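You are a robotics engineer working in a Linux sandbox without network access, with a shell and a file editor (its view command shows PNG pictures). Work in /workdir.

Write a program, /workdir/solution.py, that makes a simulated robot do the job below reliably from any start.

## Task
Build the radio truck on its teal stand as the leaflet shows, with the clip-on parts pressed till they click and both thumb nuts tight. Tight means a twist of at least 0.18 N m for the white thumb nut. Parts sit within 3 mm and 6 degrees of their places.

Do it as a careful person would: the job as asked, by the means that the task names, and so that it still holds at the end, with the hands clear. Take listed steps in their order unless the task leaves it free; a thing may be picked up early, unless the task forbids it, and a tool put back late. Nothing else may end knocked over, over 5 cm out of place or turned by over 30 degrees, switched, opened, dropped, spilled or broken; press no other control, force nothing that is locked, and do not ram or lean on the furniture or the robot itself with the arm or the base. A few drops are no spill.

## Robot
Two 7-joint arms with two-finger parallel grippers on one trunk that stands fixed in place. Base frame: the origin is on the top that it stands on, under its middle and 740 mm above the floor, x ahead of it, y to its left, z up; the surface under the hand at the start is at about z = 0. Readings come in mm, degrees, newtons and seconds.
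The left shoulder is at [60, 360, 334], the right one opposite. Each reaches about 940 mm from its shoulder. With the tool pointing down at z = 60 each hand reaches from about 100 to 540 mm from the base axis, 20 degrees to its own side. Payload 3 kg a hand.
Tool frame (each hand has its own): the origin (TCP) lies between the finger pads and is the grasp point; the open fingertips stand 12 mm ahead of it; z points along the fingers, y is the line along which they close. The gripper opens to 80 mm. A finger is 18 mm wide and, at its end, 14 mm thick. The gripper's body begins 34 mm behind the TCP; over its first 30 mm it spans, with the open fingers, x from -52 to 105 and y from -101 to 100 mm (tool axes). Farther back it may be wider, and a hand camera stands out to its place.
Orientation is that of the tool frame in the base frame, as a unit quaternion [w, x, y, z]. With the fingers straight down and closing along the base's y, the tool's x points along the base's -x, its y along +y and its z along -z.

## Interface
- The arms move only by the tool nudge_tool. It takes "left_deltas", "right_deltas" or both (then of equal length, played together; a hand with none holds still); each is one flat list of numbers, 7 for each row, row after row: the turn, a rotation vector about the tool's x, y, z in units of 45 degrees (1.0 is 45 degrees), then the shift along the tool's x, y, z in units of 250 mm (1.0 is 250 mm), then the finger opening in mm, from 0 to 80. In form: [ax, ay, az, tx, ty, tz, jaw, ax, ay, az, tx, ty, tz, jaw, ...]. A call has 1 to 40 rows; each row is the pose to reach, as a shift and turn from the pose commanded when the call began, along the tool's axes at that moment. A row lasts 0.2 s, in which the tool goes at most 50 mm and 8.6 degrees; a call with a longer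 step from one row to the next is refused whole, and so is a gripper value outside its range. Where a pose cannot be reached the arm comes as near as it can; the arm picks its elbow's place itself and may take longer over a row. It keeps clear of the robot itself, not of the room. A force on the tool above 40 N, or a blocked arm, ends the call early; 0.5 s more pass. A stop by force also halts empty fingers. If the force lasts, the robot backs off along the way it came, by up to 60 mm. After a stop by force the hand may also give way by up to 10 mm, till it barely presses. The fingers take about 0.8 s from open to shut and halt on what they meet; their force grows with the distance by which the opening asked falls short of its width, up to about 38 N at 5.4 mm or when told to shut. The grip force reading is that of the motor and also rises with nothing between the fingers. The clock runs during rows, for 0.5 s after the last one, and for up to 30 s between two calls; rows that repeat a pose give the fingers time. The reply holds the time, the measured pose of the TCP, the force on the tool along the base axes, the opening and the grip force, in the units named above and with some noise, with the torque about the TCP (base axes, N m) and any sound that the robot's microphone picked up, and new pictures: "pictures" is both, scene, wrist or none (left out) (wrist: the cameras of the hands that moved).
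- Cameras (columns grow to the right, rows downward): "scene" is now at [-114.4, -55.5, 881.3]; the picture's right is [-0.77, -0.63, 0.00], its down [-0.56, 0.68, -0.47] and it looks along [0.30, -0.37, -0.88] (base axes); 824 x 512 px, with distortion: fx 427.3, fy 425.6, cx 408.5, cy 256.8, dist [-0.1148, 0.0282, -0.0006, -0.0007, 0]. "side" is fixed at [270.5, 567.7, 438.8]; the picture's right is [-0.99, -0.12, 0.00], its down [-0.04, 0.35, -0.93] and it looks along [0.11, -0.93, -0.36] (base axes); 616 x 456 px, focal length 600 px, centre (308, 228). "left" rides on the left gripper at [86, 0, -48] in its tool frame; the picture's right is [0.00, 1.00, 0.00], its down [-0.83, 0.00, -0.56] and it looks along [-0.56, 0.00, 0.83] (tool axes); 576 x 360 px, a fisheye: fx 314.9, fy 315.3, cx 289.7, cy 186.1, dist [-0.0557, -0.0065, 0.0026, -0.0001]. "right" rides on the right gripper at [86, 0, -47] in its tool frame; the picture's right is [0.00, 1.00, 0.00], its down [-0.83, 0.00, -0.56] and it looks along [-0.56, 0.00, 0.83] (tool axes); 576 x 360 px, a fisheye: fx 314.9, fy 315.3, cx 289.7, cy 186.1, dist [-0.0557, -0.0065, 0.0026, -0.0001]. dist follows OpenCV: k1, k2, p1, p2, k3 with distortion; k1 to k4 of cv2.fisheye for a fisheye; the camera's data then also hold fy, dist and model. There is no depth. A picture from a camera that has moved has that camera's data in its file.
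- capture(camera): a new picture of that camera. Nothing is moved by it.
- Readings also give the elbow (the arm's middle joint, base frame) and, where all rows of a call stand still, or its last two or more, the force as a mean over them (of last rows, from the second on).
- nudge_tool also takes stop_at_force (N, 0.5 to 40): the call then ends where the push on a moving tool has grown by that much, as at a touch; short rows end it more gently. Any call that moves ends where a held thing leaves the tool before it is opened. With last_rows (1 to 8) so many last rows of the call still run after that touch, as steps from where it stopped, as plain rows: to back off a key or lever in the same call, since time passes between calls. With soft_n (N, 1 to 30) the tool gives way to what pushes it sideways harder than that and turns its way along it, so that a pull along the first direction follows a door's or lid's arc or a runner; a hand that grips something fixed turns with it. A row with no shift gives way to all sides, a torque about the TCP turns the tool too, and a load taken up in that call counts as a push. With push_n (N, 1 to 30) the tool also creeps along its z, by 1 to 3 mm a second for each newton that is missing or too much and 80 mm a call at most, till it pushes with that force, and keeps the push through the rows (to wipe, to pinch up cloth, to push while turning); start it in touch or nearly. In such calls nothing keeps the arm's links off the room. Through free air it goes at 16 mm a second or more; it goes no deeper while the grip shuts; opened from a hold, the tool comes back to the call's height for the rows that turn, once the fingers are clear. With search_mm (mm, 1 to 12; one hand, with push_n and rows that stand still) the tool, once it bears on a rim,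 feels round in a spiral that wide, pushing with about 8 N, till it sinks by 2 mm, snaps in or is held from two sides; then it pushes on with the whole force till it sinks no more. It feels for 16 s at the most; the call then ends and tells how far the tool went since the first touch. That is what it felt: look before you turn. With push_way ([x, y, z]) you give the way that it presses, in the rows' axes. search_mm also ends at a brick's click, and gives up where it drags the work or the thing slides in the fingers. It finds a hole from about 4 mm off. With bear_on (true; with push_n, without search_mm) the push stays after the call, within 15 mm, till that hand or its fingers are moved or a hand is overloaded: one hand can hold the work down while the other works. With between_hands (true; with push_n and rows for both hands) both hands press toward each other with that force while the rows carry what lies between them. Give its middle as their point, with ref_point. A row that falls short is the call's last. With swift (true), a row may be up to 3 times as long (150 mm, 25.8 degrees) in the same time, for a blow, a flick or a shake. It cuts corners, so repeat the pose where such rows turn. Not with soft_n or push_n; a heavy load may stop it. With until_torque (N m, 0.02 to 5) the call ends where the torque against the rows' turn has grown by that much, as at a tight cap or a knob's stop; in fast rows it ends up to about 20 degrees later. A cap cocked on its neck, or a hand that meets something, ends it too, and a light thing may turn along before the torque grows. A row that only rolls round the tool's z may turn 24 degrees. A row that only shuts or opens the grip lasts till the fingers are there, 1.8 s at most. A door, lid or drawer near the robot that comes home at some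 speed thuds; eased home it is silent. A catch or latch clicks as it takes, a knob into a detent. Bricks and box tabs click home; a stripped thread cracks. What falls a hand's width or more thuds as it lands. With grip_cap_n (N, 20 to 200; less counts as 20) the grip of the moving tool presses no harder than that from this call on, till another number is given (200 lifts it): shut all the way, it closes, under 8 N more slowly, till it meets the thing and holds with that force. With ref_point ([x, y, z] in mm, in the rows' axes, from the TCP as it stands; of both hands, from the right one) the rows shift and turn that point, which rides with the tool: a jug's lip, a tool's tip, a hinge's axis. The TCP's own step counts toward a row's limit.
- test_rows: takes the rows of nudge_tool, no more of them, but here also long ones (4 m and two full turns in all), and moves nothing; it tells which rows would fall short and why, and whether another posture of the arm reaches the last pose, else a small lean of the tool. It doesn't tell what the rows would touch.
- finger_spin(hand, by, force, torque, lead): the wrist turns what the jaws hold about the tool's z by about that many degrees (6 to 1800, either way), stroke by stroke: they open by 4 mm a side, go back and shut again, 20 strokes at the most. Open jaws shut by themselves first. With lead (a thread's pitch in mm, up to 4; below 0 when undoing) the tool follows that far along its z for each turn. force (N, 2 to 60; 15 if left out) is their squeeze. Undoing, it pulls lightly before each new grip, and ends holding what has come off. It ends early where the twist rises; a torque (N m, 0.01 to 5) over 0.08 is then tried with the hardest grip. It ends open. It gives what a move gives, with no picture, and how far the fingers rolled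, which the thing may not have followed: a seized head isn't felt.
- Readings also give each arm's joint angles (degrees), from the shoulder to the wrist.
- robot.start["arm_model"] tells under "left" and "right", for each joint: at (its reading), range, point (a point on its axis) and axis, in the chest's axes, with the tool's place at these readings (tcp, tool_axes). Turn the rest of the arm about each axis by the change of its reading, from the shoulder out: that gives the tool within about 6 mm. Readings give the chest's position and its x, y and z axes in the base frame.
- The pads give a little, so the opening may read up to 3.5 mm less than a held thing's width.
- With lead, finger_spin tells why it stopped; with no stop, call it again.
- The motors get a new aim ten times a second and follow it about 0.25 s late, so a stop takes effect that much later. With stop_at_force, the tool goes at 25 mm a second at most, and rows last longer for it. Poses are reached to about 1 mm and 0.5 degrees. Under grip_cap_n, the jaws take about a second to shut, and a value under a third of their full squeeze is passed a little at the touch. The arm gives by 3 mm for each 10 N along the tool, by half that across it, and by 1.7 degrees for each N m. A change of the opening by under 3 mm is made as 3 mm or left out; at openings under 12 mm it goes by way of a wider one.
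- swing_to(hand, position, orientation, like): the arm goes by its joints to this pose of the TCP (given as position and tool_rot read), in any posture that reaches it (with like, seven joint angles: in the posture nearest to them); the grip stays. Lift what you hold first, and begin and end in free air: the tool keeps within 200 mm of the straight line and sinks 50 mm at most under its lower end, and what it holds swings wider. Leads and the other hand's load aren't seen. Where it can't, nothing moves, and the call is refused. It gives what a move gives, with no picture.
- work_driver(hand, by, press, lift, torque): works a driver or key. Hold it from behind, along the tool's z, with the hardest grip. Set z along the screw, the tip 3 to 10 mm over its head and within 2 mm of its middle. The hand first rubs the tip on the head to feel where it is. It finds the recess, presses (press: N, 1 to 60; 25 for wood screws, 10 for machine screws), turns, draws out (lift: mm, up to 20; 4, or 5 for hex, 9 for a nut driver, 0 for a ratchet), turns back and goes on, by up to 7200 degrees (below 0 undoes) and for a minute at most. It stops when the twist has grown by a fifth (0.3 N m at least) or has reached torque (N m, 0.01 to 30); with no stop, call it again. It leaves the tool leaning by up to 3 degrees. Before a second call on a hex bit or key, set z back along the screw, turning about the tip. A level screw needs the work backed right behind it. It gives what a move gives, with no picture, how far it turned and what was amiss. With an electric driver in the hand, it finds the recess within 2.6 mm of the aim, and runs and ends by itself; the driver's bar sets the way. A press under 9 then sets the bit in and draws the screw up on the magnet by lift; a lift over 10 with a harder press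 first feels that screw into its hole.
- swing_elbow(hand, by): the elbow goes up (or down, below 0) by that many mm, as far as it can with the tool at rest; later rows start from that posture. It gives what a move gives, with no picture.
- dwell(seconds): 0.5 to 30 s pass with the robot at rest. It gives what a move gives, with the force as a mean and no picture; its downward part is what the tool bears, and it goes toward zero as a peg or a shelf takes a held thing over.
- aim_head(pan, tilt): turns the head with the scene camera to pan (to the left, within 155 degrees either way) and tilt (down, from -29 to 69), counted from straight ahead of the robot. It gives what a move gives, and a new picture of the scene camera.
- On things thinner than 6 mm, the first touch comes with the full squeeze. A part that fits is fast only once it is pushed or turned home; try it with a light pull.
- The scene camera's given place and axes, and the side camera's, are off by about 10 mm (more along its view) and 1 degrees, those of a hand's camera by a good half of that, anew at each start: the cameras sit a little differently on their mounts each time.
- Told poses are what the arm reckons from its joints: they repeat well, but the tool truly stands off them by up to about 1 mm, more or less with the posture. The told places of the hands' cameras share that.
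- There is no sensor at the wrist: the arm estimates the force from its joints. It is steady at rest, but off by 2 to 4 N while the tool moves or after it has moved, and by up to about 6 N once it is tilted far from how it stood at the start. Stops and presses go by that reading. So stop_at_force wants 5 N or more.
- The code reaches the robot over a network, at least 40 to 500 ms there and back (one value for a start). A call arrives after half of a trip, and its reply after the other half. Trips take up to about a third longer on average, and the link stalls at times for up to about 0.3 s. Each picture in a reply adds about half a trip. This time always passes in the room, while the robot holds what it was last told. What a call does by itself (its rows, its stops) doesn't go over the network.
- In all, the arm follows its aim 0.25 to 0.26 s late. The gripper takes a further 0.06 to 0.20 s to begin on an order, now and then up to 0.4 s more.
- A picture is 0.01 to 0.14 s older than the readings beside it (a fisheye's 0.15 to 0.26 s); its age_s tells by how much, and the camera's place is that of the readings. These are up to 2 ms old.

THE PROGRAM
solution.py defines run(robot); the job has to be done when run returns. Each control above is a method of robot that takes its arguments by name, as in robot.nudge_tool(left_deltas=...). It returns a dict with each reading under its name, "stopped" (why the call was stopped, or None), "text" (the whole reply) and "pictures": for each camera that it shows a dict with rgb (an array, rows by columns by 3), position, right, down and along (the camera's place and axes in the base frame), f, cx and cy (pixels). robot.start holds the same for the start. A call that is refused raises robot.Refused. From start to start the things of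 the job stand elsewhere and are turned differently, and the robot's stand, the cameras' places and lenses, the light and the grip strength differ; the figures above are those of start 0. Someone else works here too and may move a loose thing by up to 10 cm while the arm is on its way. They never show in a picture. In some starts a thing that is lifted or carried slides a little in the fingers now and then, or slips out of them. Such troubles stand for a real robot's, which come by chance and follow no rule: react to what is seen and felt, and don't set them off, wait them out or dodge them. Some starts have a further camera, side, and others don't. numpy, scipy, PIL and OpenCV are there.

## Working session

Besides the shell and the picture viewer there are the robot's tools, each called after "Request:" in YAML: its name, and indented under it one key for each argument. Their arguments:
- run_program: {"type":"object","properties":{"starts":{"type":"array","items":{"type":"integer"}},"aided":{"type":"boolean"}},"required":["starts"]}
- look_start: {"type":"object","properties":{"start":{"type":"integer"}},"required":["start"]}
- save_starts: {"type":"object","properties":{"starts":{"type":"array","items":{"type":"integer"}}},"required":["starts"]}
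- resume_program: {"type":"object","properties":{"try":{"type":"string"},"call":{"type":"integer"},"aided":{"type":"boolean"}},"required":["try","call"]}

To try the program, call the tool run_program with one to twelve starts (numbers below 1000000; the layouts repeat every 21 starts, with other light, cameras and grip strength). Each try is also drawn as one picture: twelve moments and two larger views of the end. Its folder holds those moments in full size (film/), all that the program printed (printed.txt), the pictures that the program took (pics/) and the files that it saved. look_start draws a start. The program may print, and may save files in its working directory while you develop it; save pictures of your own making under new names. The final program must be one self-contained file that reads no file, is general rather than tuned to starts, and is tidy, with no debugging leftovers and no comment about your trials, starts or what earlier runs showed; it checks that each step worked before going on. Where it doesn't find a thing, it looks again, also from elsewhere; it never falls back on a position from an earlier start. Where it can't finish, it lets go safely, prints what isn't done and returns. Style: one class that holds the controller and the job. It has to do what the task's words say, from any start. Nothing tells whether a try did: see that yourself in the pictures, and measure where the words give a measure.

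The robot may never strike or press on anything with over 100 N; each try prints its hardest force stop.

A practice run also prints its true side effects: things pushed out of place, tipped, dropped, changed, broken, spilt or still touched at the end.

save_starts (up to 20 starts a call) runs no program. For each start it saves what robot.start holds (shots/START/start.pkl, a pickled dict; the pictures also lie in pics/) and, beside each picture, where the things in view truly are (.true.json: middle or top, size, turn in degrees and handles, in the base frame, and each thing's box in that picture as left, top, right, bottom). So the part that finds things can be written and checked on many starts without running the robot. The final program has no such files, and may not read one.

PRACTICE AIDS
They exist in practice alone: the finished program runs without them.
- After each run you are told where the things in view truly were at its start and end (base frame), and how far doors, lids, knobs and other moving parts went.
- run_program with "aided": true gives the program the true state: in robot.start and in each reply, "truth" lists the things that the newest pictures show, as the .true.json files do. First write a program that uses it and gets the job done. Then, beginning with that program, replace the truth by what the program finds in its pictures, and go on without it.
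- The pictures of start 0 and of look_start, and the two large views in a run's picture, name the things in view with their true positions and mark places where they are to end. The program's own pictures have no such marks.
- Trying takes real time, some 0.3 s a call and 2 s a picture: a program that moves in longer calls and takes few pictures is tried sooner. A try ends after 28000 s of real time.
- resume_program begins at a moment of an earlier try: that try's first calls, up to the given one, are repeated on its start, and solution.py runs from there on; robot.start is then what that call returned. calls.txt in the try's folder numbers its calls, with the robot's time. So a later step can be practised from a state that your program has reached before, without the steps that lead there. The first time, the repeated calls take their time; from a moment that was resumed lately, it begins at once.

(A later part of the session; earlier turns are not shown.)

```bash
cd /workdir; wc -l src/*.py; ls dev runs | head -150
```

```text
   180 src/10_geo.py
   164 src/20_parts.py
   307 src/30_vision.py
   306 src/35_detect.py
   125 src/40_kin.py
   183 src/45_grip.py
   391 src/50_robot.py
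   151 src/55_find.py
   203 src/60_plan.py
   112 src/70_handle.py
   210 src/75_seat.py
   123 src/80_job.py
  2455 total
dev:
X.pkl
__pycache__
base.py
cam.py
crop.py
data.py
ed.py
ex.py
fake.py
fing.py
fing2.py
fing3.py
fing4.py
fing5.py
full.py
full_view.py
geo.py
held.py
kin.py
lay.py
leaf.py
leaf2.py
lg.sh
models.py
multi.py
off.py
par.json
show.py
slides.py
sol.py
st_a.pkl
st_b.pkl
stock
sv.py
t_all.py
t_b.py
t_c.py
t_c2.py
t_c3.py
t_d.py
t_e.py
t_exh.py
t_exh2.py
t_exh3.py
t_fail.py
t_fit.py
t_fit2.py
t_fit3.py
t_g.py
t_grip.py
t_grip2.py
t_hand.py
t_j.py
t_kin.py
t_lay.py
t_lay2.py
t_m.py
t_merit.py
t_p.py
t_plan.py
t_pose.py
t_pres.py
t_press.py
t_r.py
t_reach.py
t_s.py
t_slide.py
t_stand.py
t_stock.py
t_sv.py
t_v.py
t_why.py
t_x.py
wrap.py
x_probe.py
x_survey.py
xp.py

runs:
002_start1
003_start1
004_start1
005_start1
006_start1
007_start1
008_start1
009_start1
010_start1
011_start3
012_start3
013_start3
014_start3
015_start3
016_start3
017_start3
018_start0
018_start3
019_start13
019_start16
019_start2
019_start4
019_start5
019_start6
019_start7
020_start1
021_start1
022_start1
023_start1
024_start1
025_start1
026_start1
027_start1
028_start1
029_start1
030_start1
031_start1
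032_start1
033_start1
034_start1
035_start1
036_start1
037_start1
038_start1
039_start1
040_start1
041_start1
042_start1
043_start1
044_start1
045_start1
046_start1
047_start1
048_start1
049_start1
050_start1
051_start1
052_start0
052_start1
052_start2
052_start8
053_start2
054_start2
055_start2
056_start0
056_start1
056_start2
056_start8
057_start1
058_start10
```

```bash
cd /workdir; cat src/10_geo.py src/20_parts.py
```

```text
"""Builds the radio truck on its stand. Lengths are in mm, angles in degrees, forces in N."""
from functools import lru_cache
from types import SimpleNamespace as Record

import cv2
import numpy as np
from numpy.linalg import inv, norm
from scipy.optimize import least_squares
from scipy.sparse.csgraph import dijkstra
from scipy.spatial import ConvexHull, cKDTree
from scipy.spatial.distance import cdist
from scipy.spatial.transform import Rotation


# ---------------------------------------------------------------- frames and solids

def shift(x=0.0, y=0.0, z=0.0):
    frame = np.eye(4)
    frame[:3, 3] = x, y, z
    return frame


def twist(vector):
    """The frame for a shift and a rotation vector."""
    frame = shift(*vector[:3])
    frame[:3, :3] = cv2.Rodrigues(np.radians(np.array(vector[3:6], float)))[0]
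    return frame


def untwist(frame):
    return np.r_[frame[:3, 3], Rotation.from_matrix(frame[:3, :3]).as_rotvec(degrees=True)]


def turn(axis, angle):
    return twist([0, 0, 0] + [angle * (name == axis) for name in "xyz"])


def moved(frame, step):
    """The frame after a shift and a turn about its own origin, both along the base axes."""
    result = twist(step) @ shift(*-frame[:3, 3]) @ frame
    result[:3, 3] += frame[:3, 3]
    return result


def apply(frame, points):
    return np.asarray(points, float) @ frame[:3, :3].T + frame[:3, 3]


def unit(vectors):
    return vectors / (norm(vectors, axis=-1, keepdims=True) + 1e-12)


def apart(one, other):
    """Distance and angle between two frames."""
    step = untwist(inv(one) @ other)
    return norm(step[:3]), norm(step[3:])


def spiral(radius):
    """Level shifts that wind outward to the radius and end in the middle."""
    shares = np.r_[np.arange(1, 25) / 24, 0]
    return [shift(*radius * share ** 0.7 * np.array([np.cos(19 * share), np.sin(19 * share)])) for share in shares]


def box(x0, x1, y0, y1, z0, z1, colour):
    return np.array([[x, y, z] for x in (x0, x1) for y in (y0, y1) for z in (z0, z1)], float), colour


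def slab(outline, y0, y1, colour):
    return np.array([[x, y, z] for x, z in outline for y in (y0, y1)], float), colour


def rod(start, end, radius, colour, end_radius=None):
    start, end = np.array(start, float), np.array(end, float)
    along = unit(end - start)
    across = unit(np.cross(along, [1, 0, 0] if abs(along[0]) < 0.9 else [0, 1, 0]))
    sides = 16 if radius < 8 else 28
    angles = (np.arange(sides) + 0.5) * 2 * np.pi / sides
    ring = np.outer(np.cos(angles), across) + np.outer(np.sin(angles), np.cross(along, across))
    ring *= 1 + 3.3 / sides ** 2
    return np.vstack([start + radius * ring, end + (end_radius or radius) * ring]), colour


def peg(x, y, z0, z1, radius, colour, end_radius=None):
    return rod((x, y, z0), (x, y, z1), radius, colour, end_radius)


def disc(y0, y1, z, radius, colour, end_radius=None):
    return rod((0, y0, z), (0, y1, z), radius, colour, end_radius)


def thinned_points(points, spacing):
    return points[np.unique((points / spacing).round(), axis=0, return_index=True)[1]]


def make_hull(solids):
    """The face planes of a union of convex solids, and a ball round them."""
    faces = [ConvexHull(corners).equations for corners, _ in solids]
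    planes = [each[np.unique(each.round(4) + 0.0, axis=0, return_index=True)[1]] for each in faces]
    corners = np.vstack([corners for corners, _ in solids])
    middle = (corners.min(0) + corners.max(0)) / 2
    return Record(planes=np.vstack(planes), first=np.cumsum([0] + [len(each) for each in planes[:-1]]), corners=corners,
                  colours=np.array([colour for _, colour in solids]), middle=middle,
                  radius=norm(corners - middle, axis=1).max())


def make_shape(solids, spacing=1.5):
    """A hull with points along its outer edges and points over its skin."""
    shape, edges, skin = make_hull(solids), [], []
    for index, (corners, _) in enumerate(solids):
        hull = ConvexHull(corners)
        faces = hull.equations
        for face, neighbours in enumerate(hull.neighbors):
            a, b, c = corners[hull.simplices[face]]
            count = int(max(norm(b - a), norm(c - a), norm(c - b)) / 2.0) + 1
            u, v = np.nonzero(np.add.outer(np.arange(count + 1), np.arange(count + 1)) <= count)
            skin.append(a + np.outer(u / count, b - a) + np.outer(v / count, c - a))
            for opposite, other in enumerate(neighbours):
                if other > face and faces[face, :3] @ faces[other, :3] < 0.9999:
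                    start, end = corners[np.delete(hull.simplices[face], opposite)]
                    count = max(1, round(norm(end - start) / spacing))
                    rest = np.r_[unit(end - start), faces[face, :3], faces[other, :3], index]
                    points = start + np.outer((np.arange(count) + 0.5) / count, end - start)
                    edges.append(np.c_[points, np.tile(rest, (count, 1))])
    edges, skin = np.vstack(edges), np.vstack(skin[::-1])
    points, left, right, owner = edges[:, :3], edges[:, 6:9], edges[:, 9:12], edges[:, 12].astype(int)
    inside = depths(shape, points)
    inside[np.arange(len(points)), owner] = 1
    keep = inside.min(1) > -0.05
    alike = shape.colours[owner][:, None] == shape.colours
    for one, other in ((left, right), (right, left)):
        flush = ((depths(shape, points + 0.3 * other - 0.1 * one) < 0) & alike).any(1)
        keep &= ~(flush & (depths(shape, points + 0.3 * other + 0.2 * one).min(1) > 0))
    shape.edges, shape.tangents, shape.left, shape.right = points[keep], edges[keep, 3:6], left[keep], right[keep]
    shape.sharp, shape.gleam = (shape.left * shape.right).sum(1) < 0.85, None
    skin = thinned_points(skin, 2.5)
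    shape.skin = skin[depths(shape, skin).min(1) > -0.5]
    return shape


def depths(shape, points):
    """For each point and solid, how far the point is outside (below 0: inside)."""
    return np.maximum.reduceat(points @ shape.planes[:, :3].T + shape.planes[:, 3], shape.first, axis=1)


def cast(shape, origins, ways):
    """For each ray and solid, how far along the ray it enters and leaves."""
    slope = (ways @ shape.planes[:, :3].T).astype(np.float32)
    slope[abs(slope) < 1e-7] = 1e-7
    reach = -(np.atleast_2d(origins) @ shape.planes[:, :3].T + shape.planes[:, 3]).astype(np.float32) / slope
    return (np.maximum.reduceat(np.where(slope < 0, reach, -1e9), shape.first, axis=1),
            np.minimum.reduceat(np.where(slope > 0, reach, 1e9), shape.first, axis=1))


def hidden(shape, frame, points, eye):
    """Which points the shape, standing at the frame, hides from the eye."""
    points, eye = apply(inv(frame), points), apply(inv(frame), eye)
    ways = unit(eye - points)
    near = np.flatnonzero(norm(np.cross(shape.middle - eye, ways), axis=1) < shape.radius)
    result = np.zeros(len(points), bool)
    if len(near):
        enter, leave = cast(shape, points[near], ways[near])
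        before = enter < norm(eye - points[near], axis=1)[:, None]
        result[near] = ((leave - np.maximum(enter, 0) > 0.4) & before).any(1)
    return result


def outline(shape, frame, eye, most=700):
    """Points and directions (base frame) of the edges that the shape shows to the eye."""
    ways = apply(inv(frame), eye) - shape.edges
    left, right = (ways * shape.left).sum(1) > 0, (ways * shape.right).sum(1) > 0
    shown = np.flatnonzero((left ^ right) | (left & right & shape.sharp))
    shown = shown[np.unique(np.linspace(0, len(shown) - 1, most).astype(int))]
    points = apply(frame, shape.edges[shown])
    free = ~hidden(shape, frame, points, eye)
    points, tangents = points[free], shape.tangents[shown[free]] @ frame[:3, :3].T
    if shape.gleam and abs(frame[2, 2]) < 0.5:
        return map(np.vstack, zip((points, tangents), outline(shape.gleam, shift(z=3) @ frame, eye, most)))
    return points, tangents


# ---------------------------------------------------------------- the kit (x to the truck's front, z up)

BOTH = (-1, 1)


def stud(x, y, z):
    return peg(x, y, z, z + 3.6, 2.9, "stud")


def hoop(x, y, z0, z1, radius, colour):
    """Two legs and a top bar with rounded corners."""
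    solids = [rod((x, 4 - y, z1), (x, y - 4, z1), radius, colour)]
    for s in BOTH:
        solids += [peg(x, s * y, z0, z1 - 4, radius, colour),
                   rod((x, s * (y + 0.2), z1 - 4.8), (x, s * (y - 4.8), z1 + 0.2), radius, colour)]
    return solids


def sockets(y):
    return [peg(0, s * y, -0.1, 1, 3.1, "hole") for s in BOTH]


def stand_solids():
    return ([box(-59.7, 59.7, -39.8, 39.8, 0, 5.6, "teal"), box(-41.7, 41.7, -18.8, 18.8, 5.6, 33, "teal"),
             peg(-25, 0, 33, 39.8, 4.9, "metal"), peg(25, 0, 33, 39.8, 2.9, "metal")]
            + [peg(s * 53, t * 33, 5.6, 6.6, 2.7, "metal") for s in BOTH for t in BOTH])


def chassis_solids():
    solids = [box(-117.9, 117.9, -25.9, 25.9, 0, 8, "grey"), peg(-25, 0, -0.1, 8.1, 5.3, "hole"),
              peg(25, 0, -0.1, 8.1, 3.3, "hole")]
    for s in BOTH:
        solids += [peg(s * 90, 0, 8, 64.5, 2.9, "metal"), stud(-57.6, s * 7, 8), stud(37, s * 9, 8),
                   box(-60, 60, s * 23.1, s * 25.9, 8, 12, "grey"), box(-36, 16.5, s * 14.3, s * 17, 8, 13, "grey"),
                   box(s * 23.8 - 9.7, s * 26.3 - 9.7, -17, 17, 8, 13, "grey")]
        for t in BOTH:
            solids += [stud(s * 110, t * 12, 8)]
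            solids += [box(s * 72 + u * 3.4, s * 72 + u * 12, t * 23.1, t * 25.9, 8, 27.8, "grey") for u in BOTH]
    return solids


def body_solids():
    solids = [box(-115.6, 113.4, -27.7, 27.7, 5, 13.8, "red"), box(-30.8, 32.8, -23.6, 23.6, 13.8, 15.5, "black"),
              box(41, 113.4, -27.7, 27.7, 13.8, 31, "red"), peg(-90, 0, 0, 13.9, 3.6, "hole"),
              peg(90, 0, 0, 31.1, 3.6, "hole")]
    for s in BOTH:
        solids += [stud(-48, s * 12, 13.8), stud(-9.6, s * 9, 15.5), stud(53.2, s * 16, 31)]
    return solids


def axle_solids(geared):
    solids = [disc(-27, 27, 0, 3, "metal")] + [disc(14.4, 19.2, 0, 8.5, "orange")] * geared
    for s in BOTH:
        solids += [disc(s * 35, s * 51.2, 0, 27.6, "black"), disc(s * 32.1, s * 35, 0, 23.9, "black", 27.6),
                   disc(s * 51.2, s * 54, 0, 27.6, "black", 23.9), disc(s * 31.8, s * 54.3, 0, 16.9, "yellow"),
                   disc(s * 26.8, s * 32, 0, 3.2, "yellow", 9.2)]
    return solids


SOLIDS = {
    "stand": stand_solids(),
    "chassis": chassis_solids(),
    "motor": [box(-8.8, 8.8, -13, 13, 0, 4.8, "metal"), disc(-7.8, 11.6, 11.2, 8.4, "metal"),
              disc(-12.8, -7.8, 11.2, 8.4, "blue"), disc(12.4, 19.6, 11.2, 5.4, "brass")],
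    "battery": [box(-22.6, 22.6, -13.1, 13.1, 0.4, 16.2, "green")],
    "receiver": [box(-10.8, 10.8, -15.8, 15.8, 0, 16, "blue")]
                + [box(-7.2, 7.2, y - 1.1, y + 1.1, 15, 16.2, "hole") for y in (-9, -3, 3, 9)] + sockets(9),
    "geared axle": axle_solids(True),
    "plain axle": axle_solids(False),
    "bumper": [box(-8, 8, -26, 26, 0, 12, "black"), box(-16.3, -8, -28.8, 28.8, 0, 12.6, "black")]
              + [box(-16.7, -15, s * 15.7, s * 26.3, 2.5, 9, "red") for s in BOTH] + sockets(12),
    "bull bar": [box(-8, 8, -25.9, 25.9, 0, 8, "metal"), box(8, 16.8, -28.6, 28.6, 0, 12.5, "metal")]
                + hoop(12.8, 17.1, 12.5, 35.3, 2.5, "metal") + sockets(12),
    "body": body_solids(),
    "spare wheel": [peg(0, 0, 3, 15, 26.8, "black"), peg(0, 0, 0, 3, 24, "black", 26.8),
                    peg(0, 0, 15, 17.9, 26.8, "black", 24), peg(0, 0, -0.1, 18.1, 16.4, "yellow"),
                    peg(0, 0, -0.2, 18.2, 3.6, "hole")],
    "nut": [peg(0, 0, 0, 13.6, 12.9, "white"), peg(0, 0, -0.1, 13.7, 4.9, "brass"), peg(0, 0, -0.2, 13.8, 3.1, "hole")],
    "roll bar": [box(-8.8, 8.8, -26.8, 26.8, 0, 7.9, "black")] + hoop(0, 22, 7.9, 55, 3.3, "black") + sockets(12),
    "seat": [box(-12.9, 12.9, -16.9, 16.9, 0, 11.6, "yellow"),
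             slab([(-12.5, 11.6), (-5, 11.6), (-8.8, 32), (-14.9, 32)], -16.6, 16.6, "yellow")] + sockets(9),
    "exhaust": [peg(0, 0, 0, 26.4, 7, "metal"), peg(0, 0, 26.4, 28.8, 7, "metal", 4.1), peg(0, 0, 28.8, 41.9, 4.1, "metal"),
                peg(0, 0, -0.1, 1, 3.1, "hole")],
    "aerial": [peg(0, 0, 0, 17.4, 6.9, "orange"), peg(0, 0, 17.4, 82.6, 1.3, "orange"), peg(0, 0, 82.6, 91.2, 2.9, "orange")],
    "cab": [slab([(-34.7, 0), (34.7, 0), (34.7, 22.5), (23.2, 48.3), (-34.7, 48.3)], -26.8, 26.8, "red")]
           + [stud(0, s * 15.8, 48.3) for s in BOTH],
    "beacon": [peg(0, 0, 0, 12, 7.3, "amber"), peg(0, 0, 12, 15.4, 7.3, "amber", 6), peg(0, 0, -0.1, 1, 3.1, "hole")],
}

# Where the polished exhaust mirrors the lights when it lies; its outline is faint, for there it mirrors the table.
GLEAM = [peg(0, 0, 1, 26, 2.3, "white"), peg(0, 0, 29.5, 41, 1.5, "white")]


def spins(axis, count):
    return np.array([turn(axis, 360 * index / count) for index in range(count)])


def flipped(frames, flip):
    return np.concatenate([frames, frames @ flip])


SYMMETRIES = dict.fromkeys(SOLIDS, spins("z", 1))
SYMMETRIES.update(dict.fromkeys(("battery", "receiver", "roll bar"), spins("z", 2)))
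SYMMETRIES.update(dict.fromkeys(("exhaust", "aerial", "beacon"), spins("z", 24)))
SYMMETRIES.update({kind: flipped(spins("z", 24), shift(z=height) @ turn("y", 180))
                   for kind, height in (("spare wheel", 17.9), ("nut", 13.6))})
SYMMETRIES.update({"geared axle": spins("y", 24), "plain axle": flipped(spins("y", 24), turn("z", 180))})


def hand_solids(opening):
    """The fingers, the gripper's body and its camera in the tool frame."""
    solids = []
    for s in BOTH:
        y0, y1 = s * opening / 2, s * (opening / 2 + 14)
        knuckle = box(-11, 11, y0 + s * 2, y1 + s * 12, -36, -22, "")[0]
        solids += [box(-9, 9, y0, y1, -6, 12, "finger"), (np.vstack([box(-9, 9, y0, y1, -6, -5, "")[0], knuckle]), "finger")]
    return solids + [slab([(-19, -33), (19, -33), (32, -62), (32, -110), (-32, -110), (-32, -62)], -103, 103, "palm"),
                     box(-53, -28, -16, 16, -83, -41, "palm"), peg(0, 0, -260, -100, 52, "palm"),
                     slab([(71, -64), (92, -44), (113, -65), (92, -85)], -17, 17, "camera"),
                     rod((28, 0, -93), (78, 0, -71), 9, "camera")]


# The edges of a finger's dark pad that the hand's camera sees, in the tool frame with the fingers shut.
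PAD_EDGES = np.array([[(8.8, 9.5, -3), (8.8, 9.5, 9)], [(7.3, 9.05, -4.3), (-3, 8.75, -4.4)], [(8.8, 2.3, 10.7), (8.8, 8.3, 10.7)]])


def mount_solids(foot=89):
    """The fixed parts of the robot: the feet of the arms, of this radius, and the head's mast with its clamp."""
    solids = [peg(5, 0, 0, 54, 47, ""), peg(5, 0, 54, 86, 43, ""), box(-80, 74, -26, 26, 86, 108, ""),
              rod((-22, 0, 108), (-170, 0, 860), 38, ""), peg(-140, 0, 820, 980, 90, "")]
    for s in BOTH:
        solids += [peg(60, s * 360, 0, 155, foot, ""), peg(60, s * 360, 140, 290, 62, ""),
                   slab([(-100, 0), (60, 0), (60, 140), (-100, 70)], s * 265, s * 455, "")]
    return solids


def backdrop_solids(feet, back):
    """Leaflets that lean back from their feet (x, and the span in y), with their props, and the wall at x = back."""
    return ([slab([(x, 0), (x + 165, 268), (x + 400, 268), (x + 400, 0)], y0, y1, "") for x, y0, y1 in feet]
            + [box(back, back + 900, -2000, 2000, 0, 2000, "")])


# In the leaflet's order: each part, what it goes on, and where on that.
STEPS = (("chassis", "stand", (0, 0, 34)), ("motor", "chassis", (-57.6, 0, 8)), ("battery", "chassis", (-9.7, 0, 8)),
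         ("receiver", "chassis", (37, 0, 8)), ("geared axle", "chassis", (-72, 0, 19)), ("plain axle", "chassis", (72, 0, 19)),
         ("bumper", "chassis", (-110, 0, 8)), ("bull bar", "chassis", (110, 0, 8)), ("body", "chassis", (0, 0, 22.6)),
         ("spare wheel", "body", (-90, 0, 13.8)), ("nut", "chassis", (-90, 0, 54.3)), ("nut", "chassis", (90, 0, 53.6)),
         ("roll bar", "body", (-48, 0, 14.2)), ("seat", "body", (-9.6, 0, 17)), ("exhaust", "body", (53.2, -16, 31.3)),
         ("aerial", "body", (53.2, 16, 31.3)), ("cab", "body", (1, 0, 13.8)), ("beacon", "cab", (0, -15.8, 48.5)),
         ("beacon", "cab", (0, 15.8, 48.5)))
CLIPPED = ("motor", "receiver", "bumper", "bull bar", "roll bar", "seat", "exhaust", "aerial", "cab", "beacon")
# How high a part stands over its seat while it rests on top of the studs.
STUD = 3.7
# The pitch of the posts' thread, and how far above its seat a nut begins on it.
PITCH, THREAD = 1.0, 6.0
# How far above its seat a part first meets what it goes on; studs stand 4 mm high.
ENTRIES = {"chassis": 7, "battery": 6, "geared axle": 12, "plain axle": 12, "body": 37, "spare wheel": 28, "nut": 11}
# Parts that hide their seat from the hand's camera.
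HIDING = ("chassis", "body", "spare wheel", "nut", "cab")
# Parts far out on the chassis, which tips off its stand unless its other end is held down while they are pressed.
OUTBOARD = ("motor", "bumper", "bull bar")
# Parts that would fall off if they were let go before they click.
OVERHANGING = ("bull bar",)
```

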